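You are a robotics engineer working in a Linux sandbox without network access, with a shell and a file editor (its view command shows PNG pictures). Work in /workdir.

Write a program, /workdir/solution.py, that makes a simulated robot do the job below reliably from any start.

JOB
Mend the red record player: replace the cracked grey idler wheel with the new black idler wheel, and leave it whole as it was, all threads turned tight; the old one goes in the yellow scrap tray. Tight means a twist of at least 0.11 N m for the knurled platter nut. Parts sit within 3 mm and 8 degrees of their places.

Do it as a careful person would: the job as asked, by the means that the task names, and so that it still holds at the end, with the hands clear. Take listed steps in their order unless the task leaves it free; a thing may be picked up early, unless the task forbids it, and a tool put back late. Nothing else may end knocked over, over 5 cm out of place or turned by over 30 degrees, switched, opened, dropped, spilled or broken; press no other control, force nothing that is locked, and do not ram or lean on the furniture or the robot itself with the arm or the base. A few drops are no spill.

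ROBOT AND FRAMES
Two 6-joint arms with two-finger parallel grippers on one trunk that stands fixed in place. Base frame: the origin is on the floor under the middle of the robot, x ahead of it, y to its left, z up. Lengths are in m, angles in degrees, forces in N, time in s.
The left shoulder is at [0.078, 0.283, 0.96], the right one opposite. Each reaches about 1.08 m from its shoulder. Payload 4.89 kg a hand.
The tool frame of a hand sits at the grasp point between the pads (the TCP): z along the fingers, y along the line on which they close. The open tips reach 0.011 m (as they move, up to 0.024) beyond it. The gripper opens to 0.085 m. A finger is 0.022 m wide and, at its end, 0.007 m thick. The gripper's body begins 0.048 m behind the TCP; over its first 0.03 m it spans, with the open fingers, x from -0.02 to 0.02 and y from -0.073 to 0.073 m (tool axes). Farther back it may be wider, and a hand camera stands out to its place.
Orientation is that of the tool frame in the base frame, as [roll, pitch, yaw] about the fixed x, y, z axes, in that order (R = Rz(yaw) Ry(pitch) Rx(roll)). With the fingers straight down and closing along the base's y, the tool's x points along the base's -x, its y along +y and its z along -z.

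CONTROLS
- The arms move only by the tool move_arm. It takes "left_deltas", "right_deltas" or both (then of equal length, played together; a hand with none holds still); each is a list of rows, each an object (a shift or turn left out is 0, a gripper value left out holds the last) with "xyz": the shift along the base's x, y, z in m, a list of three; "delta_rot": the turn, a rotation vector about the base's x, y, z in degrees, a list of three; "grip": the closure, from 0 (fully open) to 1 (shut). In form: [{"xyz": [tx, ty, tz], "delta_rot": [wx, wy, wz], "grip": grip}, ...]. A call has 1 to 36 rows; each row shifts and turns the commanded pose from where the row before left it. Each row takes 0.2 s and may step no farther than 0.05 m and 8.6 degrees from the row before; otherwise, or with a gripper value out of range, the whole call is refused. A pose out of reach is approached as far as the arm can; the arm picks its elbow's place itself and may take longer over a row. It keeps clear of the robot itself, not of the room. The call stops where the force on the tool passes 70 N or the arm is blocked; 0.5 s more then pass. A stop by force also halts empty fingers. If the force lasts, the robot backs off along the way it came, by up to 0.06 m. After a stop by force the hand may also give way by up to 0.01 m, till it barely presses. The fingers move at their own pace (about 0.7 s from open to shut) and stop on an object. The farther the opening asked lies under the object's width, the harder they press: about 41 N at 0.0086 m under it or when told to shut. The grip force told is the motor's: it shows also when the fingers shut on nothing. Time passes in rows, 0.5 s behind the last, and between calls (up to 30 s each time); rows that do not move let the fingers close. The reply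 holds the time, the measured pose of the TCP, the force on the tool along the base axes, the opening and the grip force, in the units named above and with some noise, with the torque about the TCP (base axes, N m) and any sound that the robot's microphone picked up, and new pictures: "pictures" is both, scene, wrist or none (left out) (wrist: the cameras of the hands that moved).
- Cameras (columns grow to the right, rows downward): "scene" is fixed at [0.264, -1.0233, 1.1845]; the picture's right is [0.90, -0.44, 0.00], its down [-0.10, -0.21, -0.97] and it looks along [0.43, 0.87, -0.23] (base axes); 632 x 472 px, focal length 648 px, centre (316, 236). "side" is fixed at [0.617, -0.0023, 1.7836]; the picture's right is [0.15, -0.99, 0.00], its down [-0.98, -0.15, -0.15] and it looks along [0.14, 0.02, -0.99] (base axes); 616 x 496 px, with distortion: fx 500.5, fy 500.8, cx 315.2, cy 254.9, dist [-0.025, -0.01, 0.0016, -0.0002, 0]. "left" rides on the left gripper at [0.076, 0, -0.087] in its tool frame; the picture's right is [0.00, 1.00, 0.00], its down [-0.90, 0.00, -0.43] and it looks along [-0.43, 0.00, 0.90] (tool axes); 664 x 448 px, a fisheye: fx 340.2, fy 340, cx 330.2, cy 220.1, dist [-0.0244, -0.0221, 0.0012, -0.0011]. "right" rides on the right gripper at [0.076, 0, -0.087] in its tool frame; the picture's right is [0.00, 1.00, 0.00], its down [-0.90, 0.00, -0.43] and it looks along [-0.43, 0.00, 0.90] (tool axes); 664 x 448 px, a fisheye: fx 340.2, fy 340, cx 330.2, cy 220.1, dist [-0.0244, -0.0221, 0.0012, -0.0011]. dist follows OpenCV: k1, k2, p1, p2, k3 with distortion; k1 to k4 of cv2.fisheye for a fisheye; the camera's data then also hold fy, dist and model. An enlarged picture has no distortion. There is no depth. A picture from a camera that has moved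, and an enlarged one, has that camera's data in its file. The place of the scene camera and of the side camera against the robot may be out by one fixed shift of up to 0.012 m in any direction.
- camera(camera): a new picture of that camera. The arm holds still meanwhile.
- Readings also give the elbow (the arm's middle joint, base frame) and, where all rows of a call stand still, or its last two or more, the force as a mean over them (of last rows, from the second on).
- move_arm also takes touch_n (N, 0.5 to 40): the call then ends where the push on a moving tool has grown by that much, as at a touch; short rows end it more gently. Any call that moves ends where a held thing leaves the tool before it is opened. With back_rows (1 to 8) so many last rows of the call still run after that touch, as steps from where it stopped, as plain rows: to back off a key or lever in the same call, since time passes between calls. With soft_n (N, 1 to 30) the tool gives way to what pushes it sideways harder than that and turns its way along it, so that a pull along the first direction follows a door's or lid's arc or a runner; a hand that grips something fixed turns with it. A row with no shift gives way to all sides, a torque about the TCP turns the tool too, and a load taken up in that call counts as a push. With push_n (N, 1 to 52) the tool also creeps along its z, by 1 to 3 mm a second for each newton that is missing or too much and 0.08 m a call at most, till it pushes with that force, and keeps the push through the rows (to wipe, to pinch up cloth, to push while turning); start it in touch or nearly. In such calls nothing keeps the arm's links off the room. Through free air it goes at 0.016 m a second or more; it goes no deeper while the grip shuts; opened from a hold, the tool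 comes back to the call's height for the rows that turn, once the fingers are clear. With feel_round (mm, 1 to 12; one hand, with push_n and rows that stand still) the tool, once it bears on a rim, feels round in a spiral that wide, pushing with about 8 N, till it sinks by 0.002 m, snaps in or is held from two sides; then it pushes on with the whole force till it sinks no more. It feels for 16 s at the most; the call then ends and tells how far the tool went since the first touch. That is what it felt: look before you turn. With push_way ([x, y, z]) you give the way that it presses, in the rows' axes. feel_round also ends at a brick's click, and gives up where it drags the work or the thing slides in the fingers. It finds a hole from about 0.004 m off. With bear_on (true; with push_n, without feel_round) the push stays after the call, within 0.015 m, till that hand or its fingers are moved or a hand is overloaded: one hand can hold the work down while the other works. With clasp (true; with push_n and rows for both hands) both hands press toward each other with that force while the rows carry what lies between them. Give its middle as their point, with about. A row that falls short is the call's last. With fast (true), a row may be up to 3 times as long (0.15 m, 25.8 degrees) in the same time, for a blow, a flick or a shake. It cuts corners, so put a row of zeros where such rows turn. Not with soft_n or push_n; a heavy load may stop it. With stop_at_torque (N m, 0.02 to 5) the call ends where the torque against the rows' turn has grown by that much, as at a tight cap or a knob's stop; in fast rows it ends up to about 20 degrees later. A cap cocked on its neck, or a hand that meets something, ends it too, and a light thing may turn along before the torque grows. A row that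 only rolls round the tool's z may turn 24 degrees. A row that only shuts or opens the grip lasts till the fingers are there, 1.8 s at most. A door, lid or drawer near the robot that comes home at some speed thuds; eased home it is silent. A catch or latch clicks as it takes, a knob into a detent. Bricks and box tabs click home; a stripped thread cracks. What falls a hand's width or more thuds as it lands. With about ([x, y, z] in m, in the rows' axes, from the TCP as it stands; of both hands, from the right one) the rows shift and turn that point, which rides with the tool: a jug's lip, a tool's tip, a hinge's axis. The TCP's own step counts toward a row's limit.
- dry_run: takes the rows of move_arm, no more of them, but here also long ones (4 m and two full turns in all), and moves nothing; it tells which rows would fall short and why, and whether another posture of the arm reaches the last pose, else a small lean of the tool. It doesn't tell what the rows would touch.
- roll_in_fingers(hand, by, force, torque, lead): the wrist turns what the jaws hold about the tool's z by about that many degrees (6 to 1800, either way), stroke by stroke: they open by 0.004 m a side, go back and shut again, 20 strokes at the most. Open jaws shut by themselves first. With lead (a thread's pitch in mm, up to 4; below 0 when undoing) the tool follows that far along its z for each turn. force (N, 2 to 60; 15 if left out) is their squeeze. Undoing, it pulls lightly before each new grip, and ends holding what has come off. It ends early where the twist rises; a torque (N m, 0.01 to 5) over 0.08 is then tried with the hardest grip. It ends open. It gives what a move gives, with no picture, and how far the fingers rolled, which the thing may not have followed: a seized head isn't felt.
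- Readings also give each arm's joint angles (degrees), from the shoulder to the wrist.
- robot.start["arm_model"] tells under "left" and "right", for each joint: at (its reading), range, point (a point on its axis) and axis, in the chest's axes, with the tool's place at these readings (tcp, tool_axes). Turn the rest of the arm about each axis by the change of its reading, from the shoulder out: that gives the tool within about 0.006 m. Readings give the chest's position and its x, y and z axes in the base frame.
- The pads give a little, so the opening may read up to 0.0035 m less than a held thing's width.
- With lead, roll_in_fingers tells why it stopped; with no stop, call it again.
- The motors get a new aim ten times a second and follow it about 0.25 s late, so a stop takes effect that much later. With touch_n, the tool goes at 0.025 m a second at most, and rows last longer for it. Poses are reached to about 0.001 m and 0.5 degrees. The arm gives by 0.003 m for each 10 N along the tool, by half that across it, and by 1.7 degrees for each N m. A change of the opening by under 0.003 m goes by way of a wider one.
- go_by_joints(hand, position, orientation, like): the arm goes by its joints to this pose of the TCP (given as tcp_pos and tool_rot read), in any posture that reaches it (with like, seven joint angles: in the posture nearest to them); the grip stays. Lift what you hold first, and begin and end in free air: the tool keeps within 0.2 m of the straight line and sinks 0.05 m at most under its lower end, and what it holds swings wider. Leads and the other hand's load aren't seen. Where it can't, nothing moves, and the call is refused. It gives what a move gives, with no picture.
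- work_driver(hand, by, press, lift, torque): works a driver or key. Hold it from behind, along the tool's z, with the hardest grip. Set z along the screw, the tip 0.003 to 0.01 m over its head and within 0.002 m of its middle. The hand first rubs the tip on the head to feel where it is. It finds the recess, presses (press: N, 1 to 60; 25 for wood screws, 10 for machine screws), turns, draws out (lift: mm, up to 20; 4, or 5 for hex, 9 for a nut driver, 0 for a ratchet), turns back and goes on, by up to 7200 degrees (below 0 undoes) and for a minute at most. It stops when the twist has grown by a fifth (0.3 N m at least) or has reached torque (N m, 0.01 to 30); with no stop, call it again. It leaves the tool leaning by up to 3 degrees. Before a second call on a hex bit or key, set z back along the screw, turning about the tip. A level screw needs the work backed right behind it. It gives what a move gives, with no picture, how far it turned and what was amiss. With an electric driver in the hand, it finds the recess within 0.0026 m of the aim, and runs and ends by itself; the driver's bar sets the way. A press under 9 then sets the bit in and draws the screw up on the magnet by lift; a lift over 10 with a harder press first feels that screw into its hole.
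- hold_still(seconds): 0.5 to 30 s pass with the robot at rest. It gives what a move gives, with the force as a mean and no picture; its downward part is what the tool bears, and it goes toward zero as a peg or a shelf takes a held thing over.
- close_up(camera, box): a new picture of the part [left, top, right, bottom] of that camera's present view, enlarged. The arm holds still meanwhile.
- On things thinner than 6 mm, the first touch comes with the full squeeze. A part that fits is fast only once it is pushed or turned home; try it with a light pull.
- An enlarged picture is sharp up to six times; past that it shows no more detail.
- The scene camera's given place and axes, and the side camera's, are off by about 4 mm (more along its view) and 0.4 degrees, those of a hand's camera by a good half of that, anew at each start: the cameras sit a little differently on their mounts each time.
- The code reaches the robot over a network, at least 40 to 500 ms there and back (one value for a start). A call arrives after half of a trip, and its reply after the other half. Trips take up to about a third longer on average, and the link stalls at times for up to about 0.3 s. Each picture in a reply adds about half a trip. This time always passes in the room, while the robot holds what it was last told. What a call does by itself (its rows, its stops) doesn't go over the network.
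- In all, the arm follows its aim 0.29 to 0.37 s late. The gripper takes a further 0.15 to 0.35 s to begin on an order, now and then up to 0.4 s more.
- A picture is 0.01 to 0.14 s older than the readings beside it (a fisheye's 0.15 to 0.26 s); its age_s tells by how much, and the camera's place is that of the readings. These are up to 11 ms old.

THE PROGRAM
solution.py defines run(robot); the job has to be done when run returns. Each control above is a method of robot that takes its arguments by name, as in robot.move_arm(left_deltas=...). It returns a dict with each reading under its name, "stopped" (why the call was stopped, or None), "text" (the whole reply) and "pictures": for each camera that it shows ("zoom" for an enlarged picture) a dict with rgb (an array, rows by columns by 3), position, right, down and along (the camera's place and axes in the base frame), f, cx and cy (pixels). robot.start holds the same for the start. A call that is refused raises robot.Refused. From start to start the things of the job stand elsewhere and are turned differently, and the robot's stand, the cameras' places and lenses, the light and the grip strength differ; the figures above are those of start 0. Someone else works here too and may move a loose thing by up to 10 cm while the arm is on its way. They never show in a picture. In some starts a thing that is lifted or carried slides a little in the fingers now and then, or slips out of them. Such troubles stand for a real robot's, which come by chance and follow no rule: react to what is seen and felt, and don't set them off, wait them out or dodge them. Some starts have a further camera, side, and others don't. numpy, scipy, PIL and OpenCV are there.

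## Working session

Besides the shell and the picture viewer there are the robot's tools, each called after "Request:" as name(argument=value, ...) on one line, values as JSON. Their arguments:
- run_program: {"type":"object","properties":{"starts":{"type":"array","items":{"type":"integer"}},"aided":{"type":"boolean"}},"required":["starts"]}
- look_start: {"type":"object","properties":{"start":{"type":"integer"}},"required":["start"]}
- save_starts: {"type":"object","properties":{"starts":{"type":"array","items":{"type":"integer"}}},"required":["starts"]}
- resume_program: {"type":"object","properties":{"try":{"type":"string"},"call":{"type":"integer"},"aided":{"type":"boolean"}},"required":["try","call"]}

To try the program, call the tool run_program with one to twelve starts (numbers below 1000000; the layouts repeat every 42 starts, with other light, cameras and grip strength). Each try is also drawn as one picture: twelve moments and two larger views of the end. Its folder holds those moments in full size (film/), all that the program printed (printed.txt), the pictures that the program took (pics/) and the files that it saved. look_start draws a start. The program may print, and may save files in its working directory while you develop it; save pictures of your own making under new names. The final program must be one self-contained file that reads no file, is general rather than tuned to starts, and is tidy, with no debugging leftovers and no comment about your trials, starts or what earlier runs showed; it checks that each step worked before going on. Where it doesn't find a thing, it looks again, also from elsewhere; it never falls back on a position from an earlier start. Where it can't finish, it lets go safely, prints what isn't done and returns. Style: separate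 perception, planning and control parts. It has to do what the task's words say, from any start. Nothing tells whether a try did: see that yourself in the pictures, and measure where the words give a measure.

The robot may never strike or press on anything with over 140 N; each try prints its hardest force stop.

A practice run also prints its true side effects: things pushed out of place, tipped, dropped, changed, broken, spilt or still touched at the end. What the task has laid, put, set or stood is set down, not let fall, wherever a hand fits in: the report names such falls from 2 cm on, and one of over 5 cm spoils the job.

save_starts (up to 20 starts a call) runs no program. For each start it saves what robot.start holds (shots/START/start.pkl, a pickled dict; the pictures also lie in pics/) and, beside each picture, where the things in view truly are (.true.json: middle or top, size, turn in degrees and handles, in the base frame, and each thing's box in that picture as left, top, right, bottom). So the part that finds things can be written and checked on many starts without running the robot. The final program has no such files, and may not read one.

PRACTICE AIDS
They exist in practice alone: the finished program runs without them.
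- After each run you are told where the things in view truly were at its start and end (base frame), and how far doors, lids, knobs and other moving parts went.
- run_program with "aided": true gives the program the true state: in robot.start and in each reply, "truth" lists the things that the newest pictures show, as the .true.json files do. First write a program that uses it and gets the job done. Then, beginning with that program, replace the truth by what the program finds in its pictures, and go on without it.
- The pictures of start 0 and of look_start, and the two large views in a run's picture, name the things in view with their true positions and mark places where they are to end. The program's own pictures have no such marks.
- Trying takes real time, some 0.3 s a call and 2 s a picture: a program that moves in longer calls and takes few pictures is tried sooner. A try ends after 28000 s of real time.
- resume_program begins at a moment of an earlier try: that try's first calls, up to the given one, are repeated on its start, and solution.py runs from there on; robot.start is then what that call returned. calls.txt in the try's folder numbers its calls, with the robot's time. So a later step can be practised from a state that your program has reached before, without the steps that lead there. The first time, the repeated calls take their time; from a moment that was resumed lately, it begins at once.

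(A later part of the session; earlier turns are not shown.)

```bash
cd /workdir && cat src/30_perception.py
```

```text
# =============================================================================
# Perception
# =============================================================================

MIN_SUPPORT = 0.68
MIN_RIM_MATCH = 0.57


class View:
    """A picture with its camera. trim corrects the camera's place and axes, in its own axes."""

    def __init__(self, picture, trim=np.zeros(6)):
        self.picture = picture
        self.rgb = np.ascontiguousarray(picture['rgb'])
        told = Rotation.from_matrix(np.array([picture[k] for k in ('right', 'down', 'along')], float).T)
        self.position = np.array(picture['position'], float) + told.apply(trim[:3])
        self.axes = (told * Rotation.from_rotvec(trim[3:])).as_matrix()
        self.focal = np.array([picture['f'], picture.get('fy', picture['f'])], float)
        self.centre = np.array([picture['cx'], picture['cy']], float)
        self.fisheye = picture['dist'] if picture.get('model') == 'fisheye' else None

    def project_local(self, local):
        xy, z = local[..., :2], local[..., 2:]
        if self.fisheye is None:
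            flat, ahead = xy / np.maximum(z, 1e-6), z > 0
        else:
            r = np.linalg.norm(xy, axis=-1, keepdims=True) + 1e-12
            angle = np.arctan2(r, z)
            flat = xy / r * angle * np.polyval([*self.fisheye[::-1], 1.0], angle ** 2)
            ahead = angle < 0.97
        return np.where(ahead, flat * self.focal + self.centre, -1e4)

    def project(self, points):
        return self.project_local((np.asarray(points, float) - self.position) @ self.axes)

    def shows(self, points):
        pixels = self.project(points)
        return np.all((pixels >= 1) & (pixels <= np.array(self.rgb.shape[1::-1]) - 2), axis=-1)

    def sample(self, points):
        """The colours at a two-dimensional array of points; black outside the picture."""
        pixels = self.project(points).astype(np.float32)
        return cv2.remap(self.rgb.astype(np.float32), pixels[..., 0], pixels[..., 1], cv2.INTER_LINEAR)

    def behind(self, point, z):
        """Where the line of sight to a point passes a height."""
        return self.position + (point - self.position) * (z - self.position[2]) / (point[2] - self.position[2])

    def pixel_size(self, point):
        return float(np.linalg.norm(point - self.position) / self.focal[0])


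def plane_grid(centre, axis, half, step):
    u, v = across(axis)
    ticks = np.arange(-round(half / step), round(half / step) + 1) * step
    return centre + ticks[None, :, None] * u + ticks[:, None, None] * v


def ring_directions(view, pose, ring, count):
    """Outward directions along the stretch of a ring that the camera sees."""
    u, v = across(pose.axis)
    angles = np.linspace(0, 2 * np.pi, count, endpoint=False)[:, None]
    out = np.cos(angles) * u + np.sin(angles) * v
    to_camera = view.position - pose.top
    facing = out @ unit(to_camera - (to_camera @ pose.axis) * pose.axis + 1e-9 * u)
    return out[{'all': facing > -2, 'near': facing > 0.3, 'far': facing < 0.1}[ring.side]]


def edge_field(view, grid, step):
    """The picture's edges on a grid of points: cosine and sine of twice their angle, zero where there are none."""
    blur = max(1.0, 0.7 * view.pixel_size(grid[len(grid) // 2, len(grid) // 2]) / step)
    image = cv2.GaussianBlur(np.sqrt(view.sample(grid) + 4.0), (0, 0), blur)
    gx, gy = (cv2.Sobel(image, cv2.CV_32F, *order) / 8 for order in ((1, 0), (0, 1)))
    inside = cv2.erode(view.shows(grid).astype(np.uint8), np.ones((7, 7), np.uint8))
    scale = inside / ((gx * gx + gy * gy).sum(2) + (0.25 / blur) ** 2)
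    return (gx * gx - gy * gy).sum(2) * scale, (2 * gx * gy).sum(2) * scale


def outline_match(edges, points, normals):
    """How well an outline, given in grid steps, lies along the edges when it is centred on each cell."""
    size = int(np.ceil(np.abs(points).max())) + 1
    cells = tuple(np.round(points[:, ::-1]).astype(int).T + size)
    total = 0.0
    for layer, wanted in zip(edges, (normals[:, 0] ** 2 - normals[:, 1] ** 2, 2 * normals[:, 0] * normals[:, 1])):
        kernel = np.zeros((2 * size + 1,) * 2, np.float32)
        np.add.at(kernel, cells, wanted)
        total = total + cv2.filter2D(layer.astype(np.float32), -1, kernel, borderType=cv2.BORDER_CONSTANT)
    return total


def ring_map(view, rings, pose, half, step):
    """How well the rings match the picture's edges, for each place around a pose."""
    grid = plane_grid(pose.top, pose.axis, half + max(r.radius for r in rings) + 2 * step, step)
    basis = np.array(across(pose.axis)).T
    edges = {depth: edge_field(view, grid - depth * pose.axis, step) for depth in {ring.depth for ring in rings}}
    total = weight = 0.0
    for ring in rings:
        out = ring_directions(view, pose, ring, 720) @ basis
        total = total + np.sqrt(ring.radius) * outline_match(edges[ring.depth], out * ring.radius / step, out)
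        weight += np.sqrt(ring.radius) * len(out)
    keep = round(half / step)
    window = (slice(len(grid) // 2 - keep, len(grid) // 2 + keep + 1),) * 2
    return total[window] / weight, grid[window]


def ring_peaks(view, rings, pose, half, step, count=1, allowed=None):
    """The best matches around a pose, as (score, pose); allowed tells which points may be taken."""
    score, grid = ring_map(view, rings, pose, half, step)
    if allowed:
        score[~allowed(grid)] = -1
    peaks = []
    for _ in range(count):
        cell = np.unravel_index(np.argmax(score), score.shape)
        peaks.append((float(score[cell]), Pose(grid[cell], pose.axis)))
        score[np.linalg.norm(grid - grid[cell], axis=-1) < rings[0].radius] = -1
    return peaks


def ring_edges(view, pose, ring, span):
    """The edge next to a ring, all round: rays in the camera's axes, offsets and contrasts."""
    out = ring_directions(view, pose, ring, 96)
    offsets = np.linspace(-span, span, 41)
    points = pose.top - ring.depth * pose.axis + out[:, None] * (ring.radius + offsets)[None, :, None]
    spacing = offsets[1] - offsets[0]
    blur = max(0.00012, view.pixel_size(pose.top))
    image = cv2.GaussianBlur(view.sample(points) ** 0.8, (0, 1), blur / spacing, borderType=cv2.BORDER_REPLICATE)
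    slope = np.linalg.norm(np.gradient(image, axis=1), axis=2) * blur / spacing
    crest = slope >= cv2.dilate(slope, np.ones((1, 3), np.uint8))
    best = np.argmax(crest * slope / (slope + 0.7) * np.exp(-0.7 * (offsets / span) ** 2), axis=1)
    rows = np.arange(len(out))
    edge = points[rows, best]
    shown = view.shows(edge)
    rays = (edge - view.position) @ view.axes
    return rays[shown], offsets[best][shown], slope[rows, best][shown]


def ring_support(view, rings, pose):
    """The share of the rings along which an edge is seen where the pose puts it."""
    slack = max(0.0003, 1.2 * view.pixel_size(pose.top))
    found = expected = 0.0
    for ring in rings:
        _, offsets, contrast = ring_edges(view, pose, ring, 4 * slack)
        found += np.sqrt(ring.radius) * np.sum((np.abs(offsets) <= slack) & (contrast > 0.8))
        expected += np.sqrt(ring.radius) * len(ring_directions(view, pose, ring, 96))
    return found / expected


def edge_misfits(view, pose, ring, rays, span):
    """Softened distances of edge points from a ring, scaled so that a ring counts as one reading."""
    centre = pose.top - ring.depth * pose.axis
    rays = rays @ view.axes.T
    hits = view.position + rays * ((centre - view.position) @ pose.axis / (rays @ pose.axis))[:, None]
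    soft = max(span / 4, view.pixel_size(centre))
    misses = (np.linalg.norm(hits - centre, axis=1) - ring.radius) / soft
    return np.sign(misses) * np.sqrt(np.log1p(misses ** 2)) * soft / max(0.0003, 2 * view.pixel_size(centre))


def fit_pose(pictures, trim, rings, start, rise=0.0, tilt=0.0, calibrate=False):
    """Fit a part's pose to its edges in the pictures; gives the pose, its support and the trim.

    rise (m) and tilt (degrees) are how far the start may be off along and against its
    axis. With calibrate, the camera's trim is fitted as well.
    """
    u, v = across(start.axis)
    spread = np.array([0.005, 0.005, rise, *[np.radians(tilt)] * 2, *[0.0025] * 3, *[0.004] * 3])
    spread[5:] *= calibrate
    free = spread > 0

    def unpack(x):
        p = np.zeros(len(spread))
        p[free] = x * spread[free]
        pose = Pose(start.top + p[0] * u + p[1] * v + p[2] * start.axis, unit(start.axis + p[3] * u + p[4] * v))
        return pose, trim + p[5:]

    x = np.zeros(free.sum())
    fixed_views = [View(picture, trim) for picture in pictures]

    def views_with(new_trim):
        return [View(picture, new_trim) for picture in pictures] if calibrate else fixed_views

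    for span in (0.002, 0.0012, 0.0008, 0.0008):
        pose, new_trim = unpack(x)
        edges = []
        for index, view in enumerate(views_with(new_trim)):
            for ring in rings:
                rays, _, contrast = ring_edges(view, pose, ring, max(span, 2.5 * view.pixel_size(pose.top)))
                edges.append((index, ring, rays[contrast > 0.8]))

        def misfits(y):
            pose, new_trim = unpack(y)
            views = views_with(new_trim)
            return np.concatenate([y, *(edge_misfits(views[i], pose, ring, rays, span) for i, ring, rays in edges)])

        x = least_squares(misfits, x, diff_step=1e-4, max_nfev=25).x
    pose, new_trim = unpack(x)
    return pose, min(ring_support(view, rings, pose) for view in views_with(new_trim)), new_trim


def calibrate_camera(pictures, trim, part, start, rise, tilt):
    """Fit a part's pose and the camera's trim to pictures taken with the hand turned several ways."""
    sighted = [ring_peaks(View(picture, trim), part.rings, start, 0.012, 0.0004)[0][1] for picture in pictures]
    rays = [View(picture, trim).axes.T @ (pose.top - View(picture, trim).position)
            for picture, pose in zip(pictures, sighted)]

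    def misses(x):
        top = start.top + [x[0], x[1], 0.0]
        views = [View(picture, trim + np.append(x[2:], np.zeros(3))) for picture in pictures]
        return np.concatenate([0.1 * x[2:], *(np.cross(unit(view.axes @ ray), top - view.position)
                                             for view, ray in zip(views, rays))])

    x = least_squares(misses, np.zeros(5), x_scale=0.001).x
    return fit_pose(pictures, trim + np.append(x[2:], np.zeros(3)), part.rings,
                    start.shifted([x[0], x[1], 0.0]), rise, tilt, calibrate=True)


def band_colour(view, pose, inner, outer, depth=0.0):
    out = ring_directions(view, pose, Ring(outer), 48)
    points = pose.top - depth * pose.axis + out[:, None] * np.linspace(inner, outer, 4)[None, :, None]
    return np.median(view.sample(points).reshape(-1, 3), axis=0) + 1.0


def has_colours_of(part, view, pose):
    if part is PLATTER:
        mat = band_colour(view, pose, 0.024, 0.030, PLATTER_MAT.depth)
        return mat[1] < 1.12 * mat[0] and mat.max() < 1.6 * mat.min()
    if part is CAP:
        face, ground = band_colour(view, pose, 0.005, 0.0065), band_colour(view, pose, 0.012, 0.016)
        return face.max() < 1.4 * face.min() and face.min() > 0.8 * ground.min()
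    face = band_colour(view, pose, 0.006, 0.011)
    brass = face[2] < 0.7 * face[0] or face[0] > 200
    if part is NUT:
        return brass
    tyre = band_colour(view, pose, 0.0172, 0.0205)
    if part is NEW_WHEEL:
        return brass and tyre[:2].sum() < 0.75 * face[:2].sum()
    return tyre[1:].sum() > 0.95 * face[1:].sum() and face[2] < 0.95 * face[0] and tyre[1] < 1.15 * tyre[0]


def either_way_up(view, part, fit):
    """The pose that fit gives for a part's rings, or for those of its underside if that is what shows."""
    pose = part.underside and fit(part.underside)
    if pose and ring_support(view, part.underside[:1], pose) > MIN_SUPPORT:
        return replace(pose, upside_down=True)
    return fit(part.rings)


def follow_part(picture, trim, part, expected, half, rise, tilt):
    """The pose of a part that is near where it is expected in an enlarged picture, or None."""
    view = View(picture, trim)

    def fit(rings):
        _, start = ring_peaks(view, rings, expected, half, 0.0003)[0]
        pose, support, _ = fit_pose([picture], trim, rings, start, rise, tilt)
        return pose if support > MIN_SUPPORT else None

    return either_way_up(view, part, fit)


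def best_fit(picture, trim, rings, guesses):
    """The pose at which rings fit best, starting from guesses that may be tilted wrongly, or None."""
    view = View(picture, trim)
    starts = [ring_peaks(view, rings, guess, 0.010, 0.0005)[0][1] for guess in guesses]
    pose, support, _ = max((fit_pose([picture], trim, rings, start, 0.004, 8.0) for start in starts),
                           key=lambda fit: fit[1] - 0.002 * angle_between(fit[0].axis, guesses[0].axis))
    return pose if support > MIN_SUPPORT else None


def recognise_part(picture, trim, part, guess):
    """The pose of a part, flat or tilted, if the enlarged picture shows that part and no other; else None."""
    view = View(picture, trim)
    guesses = [guess, *(Pose(guess.top, leaning(direction, 18)) for direction in range(0, 360, 60))]
    pose = either_way_up(view, part, lambda rings: best_fit(picture, trim, rings, guesses))
    return pose if pose and has_colours_of(part, view, pose) else None


def find_held_part(picture, trim, part, expected, closing):
    """The pose of a part between the pads, where it can slide, and turn about the closing line; or None."""
    turns = [Rotation.from_rotvec(tilt * closing, degrees=True) for tilt in (0, -12, 12, -24, 24)]
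    pose = best_fit(picture, trim, part.rings, [Pose(expected.top, turn.apply(expected.axis)) for turn in turns])
    return Pose(pose.top, expected.axis) if pose and angle_between(pose.axis, expected.axis) < 3 else pose


def rim_outline(view, part, middle, facing):
    """Evenly spaced points and normals of the outline of a part on its rim, seen at the height of its middle."""
    angles = np.linspace(0, 2 * np.pi, 48, endpoint=False)[:, None]
    circle = part.radius * (np.cos(angles) * heading(facing + 90) + np.sin(angles) * UP)
    rays = middle - view.position + np.vstack([circle + end * RIM_WIDTH / 2 * heading(facing) for end in (-1, 1)])
    seen = (view.position - middle + rays * (middle[2] - view.position[2]) / rays[:, 2:]) @ np.array(across(UP)).T
    corners = cv2.convexHull(seen.astype(np.float32))[:, 0]
    corners = np.vstack([corners, corners[:1]])
    lengths = np.append(0.0, np.cumsum(np.linalg.norm(np.diff(corners, axis=0), axis=1)))
    points = np.stack([np.interp(np.linspace(0, lengths[-1], 201), lengths, c) for c in corners.T], axis=1)
    sides = np.diff(points, axis=0)
    return points[:-1] + sides / 2, sides[:, ::-1] * [1, -1] / np.linalg.norm(sides, axis=1, keepdims=True)


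def find_on_rim(view, part, expected):
    """The pose of a part that stands on its rim near where it is expected in an enlarged picture, or None."""
    step, middle = part.radius / 25, expected.top - part.radius * UP
    grid = plane_grid(middle, UP, 2 * part.radius + 0.012, step)
    edges = edge_field(view, grid, step)
    matches = []
    for facing in range(0, 180, 4):
        points, normals = rim_outline(view, part, middle, facing)
        score = outline_match(edges, points / step, normals) / len(points)
        top = grid[np.unravel_index(np.argmax(score), score.shape)] + part.radius * UP
        matches.append((score.max(), Pose(top, facing=facing)))
    score, pose = max(matches, key=lambda match: match[0])
    rim = band_colour(view, pose, 0.001, 0.003)
    has_its_colour = rim[2] < 0.7 * rim[0] if part.name == NUT.name else rim.max() < 1.35 * rim.min()
    return pose if score > MIN_RIM_MATCH and has_its_colour else None


def spot_candidates(view, part, heights, may_hold):
    """Places in a wide picture where a part may lie with its top at one of these heights, best first."""
    rings = (PLATTER_MAT, part.rings[0]) if part is PLATTER else part.rings
    found = []
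    for z in heights:
        ahead = view.behind(view.position + view.axes[:, 2], z)
        half = min(0.32, 1.1 * (view.position[2] - z))
        step = 0.0015 if part is PLATTER else 0.001
        peaks = ring_peaks(view, rings, Pose(ahead), half, step, 12, lambda points: may_hold(part, points))
        found += [(score, pose) for score, pose in peaks if score > 0.2 and has_colours_of(part, view, pose)]
    kept = []
    for _, pose in sorted(found, key=lambda peak: -peak[0]):
        if all(np.linalg.norm(view.project(pose.top) - view.project(other.top)) > 8 for other in kept):
            kept.append(pose)
    return kept


def find_player_yaw(view, spindle, level):
    """The turn at which the pale deck's outline, set against its dark case, fits best."""
    along = np.linspace(-0.95, 0.95, 40)
    outline = np.concatenate([np.stack([along, np.full(40, s)], 1)[:, ::order] for s in (-1, 1) for order in (1, -1)])
    outward = np.where(np.abs(outline) == 1, outline, 0.0)
    edge = DECK_CENTRE + outline * DECK_HALF
    yaws = np.arange(-180.0, 180.0)
    inner, outer = (view.sample(np.array([Layout(spindle, yaw).point(edge + gap * outward, level + DECK_HEIGHT)
                                          for yaw in yaws])) + 10.0 for gap in (-0.005, 0.004))
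    pale = inner[..., 1] < 1.15 * inner[..., 0]
    score = (np.clip(np.log(inner[..., 1] / outer[..., 1]), 0.0, 0.6) * pale).mean(1)
    return float(yaws[np.argmax(score)])


def find_tray(view, level):
    """The tray's middle and turn, from its yellow outline, or None."""
    step, z = 0.002, level + TRAY_HEIGHT / 2
    grid = plane_grid(at_height(view.position + [0.1, 0.0, 0.0], z), UP, 0.4, step)
    red, green, blue = np.moveaxis(view.sample(grid) + 1.0, -1, 0)
    yellow = ((np.minimum(red, green) - blue) / np.maximum(red, green) > 0.42) & (green > 0.62 * red)
    yellow = cv2.morphologyEx(yellow.astype(np.uint8), cv2.MORPH_CLOSE, np.ones((3, 3), np.uint8))
    for contour in sorted(cv2.findContours(yellow, cv2.RETR_EXTERNAL, cv2.CHAIN_APPROX_SIMPLE)[0],
                          key=lambda c: -cv2.contourArea(cv2.convexHull(c)))[:3]:
        corners = cv2.boxPoints(cv2.minAreaRect(contour)) * step @ np.array(across(UP)) + grid[0, 0]
        centre = corners.mean(0)
        parallax = (centre - view.position) / (view.position[2] - z) * TRAY_HEIGHT * [1, 1, 0]
        sides = [corners[1] - corners[0], corners[2] - corners[1]]
        sizes = [np.linalg.norm(side) - abs(parallax @ unit(side + 1e-9)) for side in sides]
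        if np.all(np.abs(np.sort(sizes)[::-1] - 2 * TRAY_HALF) < 0.014):
            return Layout(centre, bearing(sides[int(np.argmax(sizes))]))
    return None


def bare_bench(view, points):
    """Which points of a grid on the bench are seen to be its bare green mat."""
    red, green, _ = np.moveaxis(cv2.blur(view.rgb, (3, 3)).astype(np.float32) + 3.0, -1, 0)
    greenness = np.log(green / red)[green > 30]
    if np.sum(greenness > 0.1) < 500:
        return np.zeros(points.shape[:2], bool)
    limit = np.median(greenness[greenness > 0.1]) * 0.45
    red, green, _ = np.moveaxis(view.sample(points) + 3.0, -1, 0)
    return (np.log(green / red) > limit) & (green > 30)
```

```bash
cd /workdir && cat src/40_planning.py src/50_control.py
```

```text
# =============================================================================
# Planning
# =============================================================================

ARM_BASE = {'left': np.array([0.06, 0.42, 0.96]), 'right': np.array([0.06, -0.42, 0.96])}
ARM_OFFSET = {'left': 0.134, 'right': -0.134}
ARM_STRETCH, WRIST_LINK, WRIST_TO_TCP, WRIST_ROLL = 0.8126, 0.100, 0.242, 165.0
FULL_OPENING, FINGER_HALF_WIDTH, FINGER_ROOM = 0.085, 0.011, 0.014
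FINGERS_DOWN = Rotation.from_euler('xyz', [180, 0, 180], degrees=True)
CAMERA_PLACE = np.array([0.076, 0.0, -0.087])
WRIST_POINTS = np.array([0.05 * heading(around) - behind * UP for around in range(0, 360, 45)
                         for behind in (0.10, 0.15, 0.20)])
CLEAR_SIGHT = unit([-0.2, 0.0, 1.0])
HOVER = 0.035
GRID_STEP = 0.004
WALL_MARGIN = np.array([0.10, -0.055])


def swing(axis):
    """The shortest turn that takes the vertical to this axis."""
    return Rotation.from_rotvec(np.cross(UP, axis) / np.sinc(angle_between(UP, axis) / 180))


def tool_rotation(yaw, axis=UP):
    """Fingers pointing against the axis; at a yaw of 0 they close along the base's y."""
    return swing(axis) * Rotation.from_euler('z', yaw, degrees=True) * FINGERS_DOWN


def yaw_and_axis(rotation):
    axis = -rotation.apply(UP)
    return bearing((swing(axis).inv() * rotation).apply([-1.0, 0.0, 0.0])), axis


def frames_between(start, goal, shares):
    """Poses on the way between two; the yaw never passes the back, where the wrist has its stop."""
    (yaw0, axis0), (yaw1, axis1) = yaw_and_axis(start.rotation), yaw_and_axis(goal.rotation)
    return [Frame(start.position + share * (goal.position - start.position),
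                  tool_rotation(yaw0 + share * (yaw1 - yaw0), unit(axis0 + share * (axis1 - axis0))))
            for share in shares]


def backed_off(frame, distance=HOVER):
    return frame.shifted(-distance * frame.rotation.apply(UP))


def outward(side, point):
    return bearing(point - ARM_BASE[side])


def reaches(bench, side, frame, spare=0.0):
    """Whether an arm gets to a pose of the tool, with some stretch to spare and clear of the wall."""
    yaw, axis = yaw_and_axis(frame.rotation)
    wrist = frame.position + WRIST_TO_TCP * axis - ARM_BASE[side]
    radial = np.sqrt(max(wrist[:2] @ wrist[:2] - ARM_OFFSET[side] ** 2, 0.01))
    plane = bearing(wrist) + np.degrees(np.arctan2(ARM_OFFSET[side], radial))
    forearm_end = radial * heading(plane) + wrist[2] * UP - WRIST_LINK * unit(np.cross(heading(plane + 90), axis))
    return (np.linalg.norm(forearm_end) <= ARM_STRETCH - spare and abs(yaw - plane) <= WRIST_ROLL
            and not any(bench.is_near_wall(ARM_BASE[side] + joint, spare) for joint in (wrist, forearm_end)))


def tip_reach(gap):
    """How far the fingertips stand beyond the TCP at an opening."""
    return float(np.sqrt(0.0575 ** 2 - (gap / 2 - 0.0055) ** 2)) - 0.033


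def fingertip_points(gap):
    return np.array([(x * FINGER_HALF_WIDTH, side * (gap / 2 + y), tip_reach(gap))
                     for x in (-1, -0.5, 0, 0.5, 1) for y in (0.0, 0.007) for side in (-1, 1)])


def hand_points(gap):
    """The low corners of fingers, knuckles, palm and camera, in the tool's axes."""
    sections = ((0.014, gap / 2 + 0.020, tip_reach(gap) - 0.036), (0.020, gap / 2 + 0.031, -0.048))
    upper = [(i * x, side * y, z) for x, y, z in sections for i in (-1, 0, 1) for side in (-1, 1)]
    camera = [(0.092, y, -0.079) for y in (-0.018, 0.0, 0.018)]
    return np.vstack([fingertip_points(gap), upper, camera])


def underside_points(part, pose):
    u, v = across(pose.axis)
    ticks = np.linspace(-1, 1, 9)
    return np.array([pose.top - part.height * pose.axis + part.radius * (a * u + b * v)
                     for a in ticks for b in ticks if np.hypot(a, b) < 1.05])


def top_above_support(part, axis):
    """How high the middle of a part's top is over the surface that its lowest edge rests on."""
    return part.height * axis[2] + part.radius * np.hypot(axis[0], axis[1])


def planned_hold(part, lean=0.0):
    """A part's pose in the tool's axes when it is taken with the fingers leaning so far."""
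    turn = Rotation.from_euler('y', lean, degrees=True)
    inset = np.interp(lean, (0, 20), (FINGER_HALF_WIDTH, 0.005))
    low_corner = np.array([FINGER_HALF_WIDTH, 0.0, tip_reach(part.width)])
    return Pose(low_corner - turn.apply([inset, 0.0, part.bite]), turn.apply(-UP))


def frame_for(hold, pose, yaw):
    """The pose of the tool that brings a held part to a pose."""
    rotation = tool_rotation(yaw, pose.axis) * swing(-hold.axis).inv()
    return Frame(pose.top - rotation.apply(hold.top), rotation)


class Bench:
    """What is known about the bench and the things on it."""

    def __init__(self):
        self.level = NOMINAL_BENCH_HEIGHT
        self.grid = plane_grid(np.array([0.85, 0.1, self.level]), UP, 0.7, GRID_STEP)
        self.bare = np.zeros(self.grid.shape[:2], bool)
        self.outline = np.zeros_like(self.bare)
        self.corner = np.full(2, np.inf)
        self.player = self.pin = self.tray = self.platter_spot = None
        self.places = {}
        self.last_seen = {}
        self.false_alarms = []

    @property
    def work_yaw(self):
        """The hand's yaw at which the fingers pass between the idler wheel and its neighbours."""
        return self.player.yaw % 180 - 90

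    def add_bare(self, seen):
        """Take in more bare bench, and with it the bench's outline and its front left corner."""
        self.bare |= seen
        solid = cv2.morphologyEx(self.bare.astype(np.uint8), cv2.MORPH_OPEN, np.ones((5, 5), np.uint8))
        if solid.any():
            self.outline = cv2.fillConvexPoly(0 * solid, cv2.convexHull(cv2.findNonZero(solid)), 1) > 0
            points = self.grid[solid > 0][:, :2]
            self.corner = points[np.argmax(points[:, 1] - 2 * points[:, 0])]

    def is_near_wall(self, point, spare):
        """A wall stands past the bench's left end, a little way back from its front edge."""
        return bool(np.all(point[:2] > self.corner + WALL_MARGIN - spare))

    def seat(self, part):
        pin = self.player.point(IDLER_PIN) if self.pin is None else self.pin
        return Pose(at_height(self.player.origin if part in (NUT, PLATTER) else pin, self.level + part.seat))

    def is_on_seat(self, part, pose):
        seat = self.seat(part)
        return flat_distance(pose.top, seat.top) < 0.005 and pose.top[2] > seat.top[2] - 0.004

    def is_in_tray(self, point):
        return bool(np.all(np.abs(self.tray.local(point)) < TRAY_HALF))

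    def forget(self, part, where):
        self.places.pop(part, None)
        self.last_seen[part] = where

    def doubt(self, part):
        """Unless a part is on its seat, look for it elsewhere before trusting its place again."""
        pose = self.places[part]
        if not self.is_on_seat(part, pose):
            self.false_alarms.append(pose.top)
            self.forget(part, self.last_seen.get(part, pose.top))

    def cells(self, points):
        index = np.clip(np.round((points - self.grid[0, 0]) / GRID_STEP).astype(int), 0, len(self.grid) - 1)
        return index[..., 1], index[..., 0]

    def is_bare(self, points):
        return self.bare[self.cells(points)]

    def distances(self, point):
        return np.linalg.norm(self.grid[..., :2] - point[:2], axis=-1)

    def has_misled(self, points):
        return np.any([np.linalg.norm(points[..., :2] - alarm[:2], axis=-1) < 0.012 for alarm in self.false_alarms], 0)

    def may_hold(self, part, points):
        """Where a part's top can be: over the bench, within reach, not in mid air, nor where a look misled."""
        allowed = self.outline & (np.minimum(*map(self.distances, ARM_BASE.values())) < 1.07)
        raised = points[..., 2] > self.level + part.height + BOARD_HEIGHT
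        unsupported = self.is_bare(points) & (self.surface(points, part.radius) <= self.level)
        return allowed[self.cells(points)] & ~(raised & unsupported) & ~self.has_misled(points)

    def rule_out(self, point, radius):
        self.bare &= self.distances(point) > radius

    def surface(self, points, margin=0.0, without=None):
        """The height of the highest known thing within the margin of each point."""
        def within(offsets, half, rounding):
            return np.linalg.norm(np.maximum(np.abs(offsets) - half, 0.0), axis=-1) <= rounding + margin

        shapes = []
        if self.player:
            local = self.player.local(points)
            shapes += [(within(local - centre, half, rounding), self.level + top)
                       for centre, half, rounding, top in PLAYER_BLOCKS]
        if self.tray:
            local = self.tray.local(points)
            walls = np.any(np.abs(local) > TRAY_HALF - TRAY_FLOOR - margin, axis=-1)
            shapes.append((within(local, TRAY_HALF, 0.0), self.level + np.where(walls, TRAY_HEIGHT, TRAY_FLOOR)))
        for part, pose in self.places.items():
            if part is not without:
                offsets = points[..., :2] - pose.top[:2]
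                shoulder = PLATTER_MAT.depth if part is PLATTER else 0.0
                shapes += [(within(offsets, 0.0, part.width / 2), pose.top[2]),
                           (within(offsets, 0.0, part.radius), pose.top[2] - shoulder)]
        return np.max([np.full(points.shape[:-1], self.level), *(inside * top for inside, top in shapes)], axis=0)

    def clearance(self, frame, tool_points, margin, without=None):
        points = frame.position + frame.rotation.apply(tool_points)
        return float(np.min(points[:, 2] - self.surface(points, margin, without)))

    def free_spots(self, part, radius, near):
        """Places for a part with bare bench for this radius around, nearest first."""
        free = self.bare & (self.surface(self.grid, without=part) <= self.level)
        if self.platter_spot is not None and part is not PLATTER:
            free &= self.distances(self.platter_spot) > PLATTER.radius
        room = cv2.distanceTransform(free.astype(np.uint8), cv2.DIST_L2, 5) * GRID_STEP
        spots = self.grid[::3, ::3][room[::3, ::3] >= radius]
        return spots[np.argsort(np.linalg.norm(spots[:, :2] - near[:2], axis=1))]

    def is_open_ground(self, point, radius):
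        """Whether a point is on the empty deck, or on bench that was mostly seen bare for this radius around."""
        if abs(self.surface(point) - point[2]) > 0.001 or self.has_misled(point):
            return False
        return point[2] > self.level + 0.001 or self.bare[self.distances(point) < radius].mean() > 0.45

    def resting(self, part, seen, view):
        """A seen pose, moved along the line of sight onto the surface that it lies on."""
        pose = seen if seen.tilt > 5 else replace(seen, axis=UP)
        lift = top_above_support(part, pose.axis)
        supports = [self.level, self.level + BOARD_HEIGHT, self.seat(part).top[2] - lift,
                    *self.surface(underside_points(part, pose), without=part)]
        z = min(supports, key=lambda support: abs(support + lift - pose.top[2])) + lift
        return pose if pose.top[2] > z + 0.005 else replace(pose, top=view.behind(pose.top, z))


def plan_route(bench, start, goal, tool_points):
    """Waypoints that lead up, over and down, no higher than the things on the way ask for."""
    frames = frames_between(start, goal, np.linspace(0, 1, 40))
    floor = bench.level + BOARD_HEIGHT
    height = 0.010 + max(max(frame.position[2] - bench.clearance(frame, tool_points, 0.015),
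                             floor - frame.rotation.apply(tool_points)[:, 2].min()) for frame in frames)
    rise, fall = (height - frame.position[2] for frame in (start, goal))
    return [*([start.shifted(rise * UP)] if rise > 0.002 else []),
            *([goal.shifted(fall * UP)] if fall > 0.002 else []), goal]


def plan_view(bench, side, target, distance):
    """A pose of the tool from which its camera sees the target clear of the fingers, or None."""
    yaw = outward(side, target)
    for farther, lean in product((0.0, 0.04, 0.08, 0.12), range(0, 45, 5)):
        rotation = tool_rotation(yaw, leaning(yaw, lean))
        frame = Frame(target - rotation.apply(CAMERA_PLACE + (distance + farther) * CLEAR_SIGHT), rotation)
        if reaches(bench, side, frame, 0.01):
            return frame
    return None


def ways_to_take(part, pose, best_yaw):
    """The hand's yaws and shifts along its x with which the pads meet a part, each with its cost."""
    if part.on_rim:
        return [(pose.facing + side + turn, shift, 0.5 * abs(turn) + 1000 * abs(shift)) for side in (-90, 90)
                for turn in range(-20, 21, 10) for shift in (0.0, -0.005, 0.005, -0.009, 0.009)]
    return [(best_yaw + turn, 0.0, 0.1 * abs(turn)) for turn in range(-120, 121, 10)]


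def plan_grasp(bench, side, part, pose, leans, best_yaw):
    """The most upright pose of the tool that takes a part without meeting anything else, or None."""
    gap = part.width + FINGER_ROOM
    points = np.vstack([hand_points(gap), hand_points(part.width)])
    on_bench = pose.tilt < 5 and pose.top[2] < bench.level + part.height + 0.004
    options = []
    for lean, (yaw, shift, cost) in product(leans, ways_to_take(part, pose, best_yaw)):
        frame = frame_for(planned_hold(part, lean), pose.shifted(shift * heading(yaw)), yaw)
        if not (reaches(bench, side, frame) and reaches(bench, side, backed_off(frame))):
            continue
        overlap = max(0.0, -bench.clearance(frame, points, 0.003, without=part))
        tips = frame.position + frame.rotation.apply(fingertip_points(gap))
        clutter = 1 - bench.is_bare(tips).mean() if on_bench else 0.0
        slant = angle_between(yaw_and_axis(frame.rotation)[1], UP)
        if overlap < 0.004 and slant < 50:
            options.append((cost + 0.5 * slant + 0.5 * lean + 10000 * overlap + 120 * clutter, frame))
    return min(options, key=lambda option: option[0])[1] if options else None


def plan_parking(bench, side, part, hold, near):
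    """A pose of the tool that stands a held part on free bench where the left hand can take it, or None."""
    points = hand_points(part.width + FINGER_ROOM)
    spare = 0.02 if side == 'left' else 0.005

    def standing(side, hold, spot):
        yaw = bench.work_yaw if side == 'left' else outward(side, spot)
        frame = frame_for(hold, Pose(at_height(spot, bench.level + part.height)), yaw)
        frame = frame.shifted(max(0.0, bench.level - frame.to_base(Pose(points)).top[:, 2].min()) * UP)
        works = (reaches(bench, side, frame, spare) and reaches(bench, side, frame.shifted(0.08 * UP), spare)
                 and bench.clearance(frame, points, 0.010, without=part) > -0.001)
        return frame if works else None

    for spot in chain(*(bench.free_spots(part, max(part.radius, 0.022) + room, near) for room in (0.022, 0.008))):
        frame = standing('left', planned_hold(part), spot) and standing(side, hold, spot)
        if frame:
            return frame
    return None


def plan_turning(bench, part, near):
    """A free spot where the left hand can turn a part over, and the poses of the tool that do it; or None.

    The fingers take the part leaning one way and leave it on its rim, leaning the other way.
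    They swing back on either side of it, take it again and leave it on its other face.
    """
    points = np.vstack([hand_points(part.width + FINGER_ROOM), hand_points(part.width), WRIST_POINTS])
    taking, swung, leaving = (planned_hold(part, lean).axis for lean in (35, -10, -55))
    flat, on_rim = part.height / 2, part.radius
    # Let go a little above the bench, a small part can sit deep enough between the pads.
    over_rim, over_face = max(on_rim, 0.0105), flat + 0.005

    def middle(before, after):
        """Where the part's middle is held so that the fingertips just clear the bench at both its heights."""
        tips = fingertip_points(part.width)
        return ((tips @ taking).min() + before - 0.0004) * taking + ((tips @ leaving).min() + after - 0.0004) * leaving

    first, second = middle(flat, over_rim), middle(on_rim, over_face)
    stages = ((flat, first, taking), (over_rim, first, leaving), (on_rim, (first + second) / 2, swung),
              (on_rim, second, taking), (over_face, second, leaving))

    def works(frame):
        low = np.array([p for p in frame.position + frame.rotation.apply(points) if p[2] < bench.level + 0.05])
        return (reaches(bench, 'left', frame, 0.03) and bench.clearance(frame, points, 0.010) > -0.001
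                and bench.is_bare(low).mean() > 0.95)

    for spot, turn in product(bench.free_spots(part, 0.05, near)[::4], (125, 90, -90)):
        spot, yaw = at_height(spot, bench.level), outward('left', spot) + turn
        frames = [frame_for(Pose(held, up), Pose(spot + height * UP), yaw) for height, held, up in stages]
        if all(map(works, frames)):
            return Pose(spot + part.height * UP, facing=yaw), frames
    return None


def plan_fetch(bench, side, part, pose):
    """A grasp, leaning if need be, with which a hand can also set the part down for the left one, or None."""
    leans = [0, 10, 20, 30, 38]
    while leans and plan_parking(bench, side, part, planned_hold(part, leans[0]), pose.top) is None:
        leans.pop(0)
    return plan_grasp(bench, side, part, pose, leans, outward(side, pose.top))


def plan_scrapping(bench, side, part, hold):
    """A pose of the tool that lays a held part on the tray's floor, as flat and central as it can, or None."""
    points = hand_points(part.width + FINGER_ROOM)
    out = outward(side, bench.tray.origin)
    options = [(slant, (x, y), turn) for slant in range(0, 31, 6) for turn in range(-60, 61, 15)
               for x in (-0.022, -0.011, 0.0, 0.011, 0.022) for y in (-0.014, 0.0, 0.014)]
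    for slant, offset, turn in sorted(options, key=lambda o: o[0] + 600 * np.hypot(*o[1]) + 0.03 * abs(o[2])):
        axis = leaning(out, slant)
        top = bench.tray.point(offset, bench.level + TRAY_FLOOR + top_above_support(part, axis))
        frame = frame_for(hold, Pose(top, axis), out + turn)
        if (reaches(bench, side, frame, 0.003) and reaches(bench, side, frame.shifted(0.08 * UP), 0.003)
                and bench.clearance(frame, points, 0.007) > -0.003):
            return frame
    return None


def plan_search(bench, near):
    """Points on the bench to look at, beginning where a thing was last seen."""
    points = [np.array([x, y, bench.level]) for x in (0.72, 0.95) for y in np.arange(-0.4, 0.7, 0.2)]
    return [at_height(near, bench.level), *sorted(points, key=lambda point: flat_distance(point, near))]


# =============================================================================
# Control
# =============================================================================

MAX_ROWS = 36
STILL = {}


class Trouble(Exception):
    """A step did not work out; another attempt may."""


class Blocked(Trouble):
    """The hand or its load has met something where there should be nothing."""


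def row(shift=(0.0, 0.0, 0.0), turn=(0.0, 0.0, 0.0)):
    return {'xyz': [float(v) for v in shift], 'delta_rot': [float(v) for v in turn]}


def grip_row(gap):
    return {'grip': float(np.clip(1 - gap / FULL_OPENING, 0.0, 1.0))}


def roll_rows(degrees, step):
    count = int(np.ceil(abs(degrees) / step))
    return [{'delta_rot': [0.0, 0.0, degrees / count]}] * count


def leg_rows(start, goal, step):
    """Rows from one pose to another that speed up and slow down gently."""
    def rows_at(speeds):
        frames = [start, *frames_between(start, goal, np.cumsum(speeds) / np.sum(speeds))]
        return [row(b.position - a.position, (b.rotation * a.rotation.inv()).as_rotvec(degrees=True))
                for a, b in zip(frames, frames[1:])]

    turn = 10 * max(np.linalg.norm(r['delta_rot']) for r in rows_at(np.ones(10)))
    count = int(max(np.linalg.norm(goal.position - start.position) / step, turn / 7.8)) + 1
    return rows_at([0.25, 0.65, *[1.0] * (count - 1), 0.65, 0.25] if count > 1 else [0.5, 0.5])


class Arm:
    """One arm with its hand and camera. hold is the pose of the held part in the tool's axes."""

    def __init__(self, robot, side):
        self.robot, self.side, self.reading = robot, side, robot.start
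        self.aim = self.first_frame = self.frame
        self.first_view = View(robot.start['pictures'][side])
        self.trim = np.zeros(6)
        self.part = self.hold = None
        self.sounds = []

    def read(self, name):
        return self.reading[f'{self.side}_{name}']

    @property
    def frame(self):
        return Frame(np.array(self.read('tcp_pos')), Rotation.from_euler('xyz', self.read('tool_rot'), degrees=True))

    @property
    def gap(self):
        return self.read('finger_gap')

    @property
    def held_pose(self):
        return self.frame.to_base(self.hold)

    def heard(self, sound):
        return any(sound in line for line in self.sounds)

    def send(self, rows, **options):
        """Run rows and keep track of the commanded pose; tells whether the call was stopped."""
        self.reading = self.robot.move_arm(**{f'{self.side}_deltas': rows}, **options)
        self.sounds += [line for line in self.reading['text'].splitlines() if line.startswith('heard')]
        position, rotation = self.aim.position, self.aim.rotation
        for step in rows:
            position = position + step.get('xyz', 0.0)
            rotation = Rotation.from_rotvec(step.get('delta_rot', np.zeros(3)), degrees=True) * rotation
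        miss, twist = self.frame.position - position, (self.frame.rotation * rotation.inv()).as_rotvec()
        share = 0.3 if np.linalg.norm(miss) < 0.004 and np.linalg.norm(twist) < 0.03 else 1.0
        if self.reading['stopped'] and 'touch_n' in options:
            way = unit(rows[0]['xyz'])
            miss, twist, share = (miss @ way) * way, 0.0 * twist, 1.0
        elif self.reading['stopped'] or 'push_n' in options:
            share = 1.0
        self.aim = Frame(position + share * miss, Rotation.from_rotvec(share * twist) * rotation)
        if self.part and self.gap < self.part.width - 0.006:
            raise Trouble(f'the {self.part.name} slipped out of the fingers')
        return bool(self.reading['stopped'])

    def move(self, *waypoints, gap=None, pause=0):
        """Go through poses in free air; with a gap the fingers are set on the way."""
        step = 0.035 if self.part else 0.048
        rows = [r for start, goal in zip((self.aim, *waypoints), waypoints) for r in leg_rows(start, goal, step)]
        rows += [STILL] * pause
        if gap is not None and abs(gap - self.gap) > 0.003:
            rows[0] = {**rows[0], **grip_row(gap)}
        for first in range(0, len(rows), MAX_ROWS):
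            if self.send(rows[first:first + MAX_ROWS]):
                raise Blocked(f'the {self.side} arm was stopped on its way')
        if np.linalg.norm(self.frame.position - waypoints[-1].position) > 0.004:
            if np.linalg.norm(self.read('contact_force')) > 10.0:
                raise Blocked(f'the {self.side} hand met something on its way')
            self.send(leg_rows(self.aim, waypoints[-1], step) + [STILL] * pause)
        if np.linalg.norm(self.frame.position - waypoints[-1].position) > 0.008:
            raise Trouble(f'the {self.side} arm fell short of its goal')

    def touch(self, shift, force, step=0.0015):
        """Move slowly until the push has grown by the force; tells whether it has."""
        count = int(np.clip(np.ceil(np.linalg.norm(shift) / step), 1, MAX_ROWS))
        return self.send([row(shift / count)] * count, touch_n=force)

    def grasp(self, part, pose):
        """Shut the fingers on a part that lies between them at this pose; tells whether they hold it."""
        self.send([grip_row(0.0), STILL])
        if abs(self.gap - part.width) > 0.003:
            self.send([grip_row(max(self.gap, part.width) + FINGER_ROOM)])
            return False
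        hold = self.frame.to_tool(pose)
        self.sounds.clear()
        self.part, self.hold = part, Pose(hold.top * [1, 0, 1], unit(hold.axis * [1, 0, 1]))
        return True

    def release(self, room=FINGER_ROOM):
        gap = self.gap + room
        self.part = self.hold = None
        self.send([grip_row(gap)])

    def picture(self):
        return self.robot.camera(camera=self.side)['pictures'][self.side]

    def close_up(self, point, radius):
        """An enlarged picture of what lies within the radius of a point."""
        point = self.first_frame.to_base(self.frame.to_tool(Pose(point))).top
        size = np.array(self.first_view.rgb.shape[1::-1])
        half = min(max(radius / self.first_view.pixel_size(point), 30.0), size[1] / 2 - 1)
        centre = np.clip(self.first_view.project(point), half, size - 1 - half)
        box = [int(v) for v in (*(centre - half), *(centre + half))]
        return self.robot.close_up(camera=self.side, box=box)['pictures']['zoom']
```

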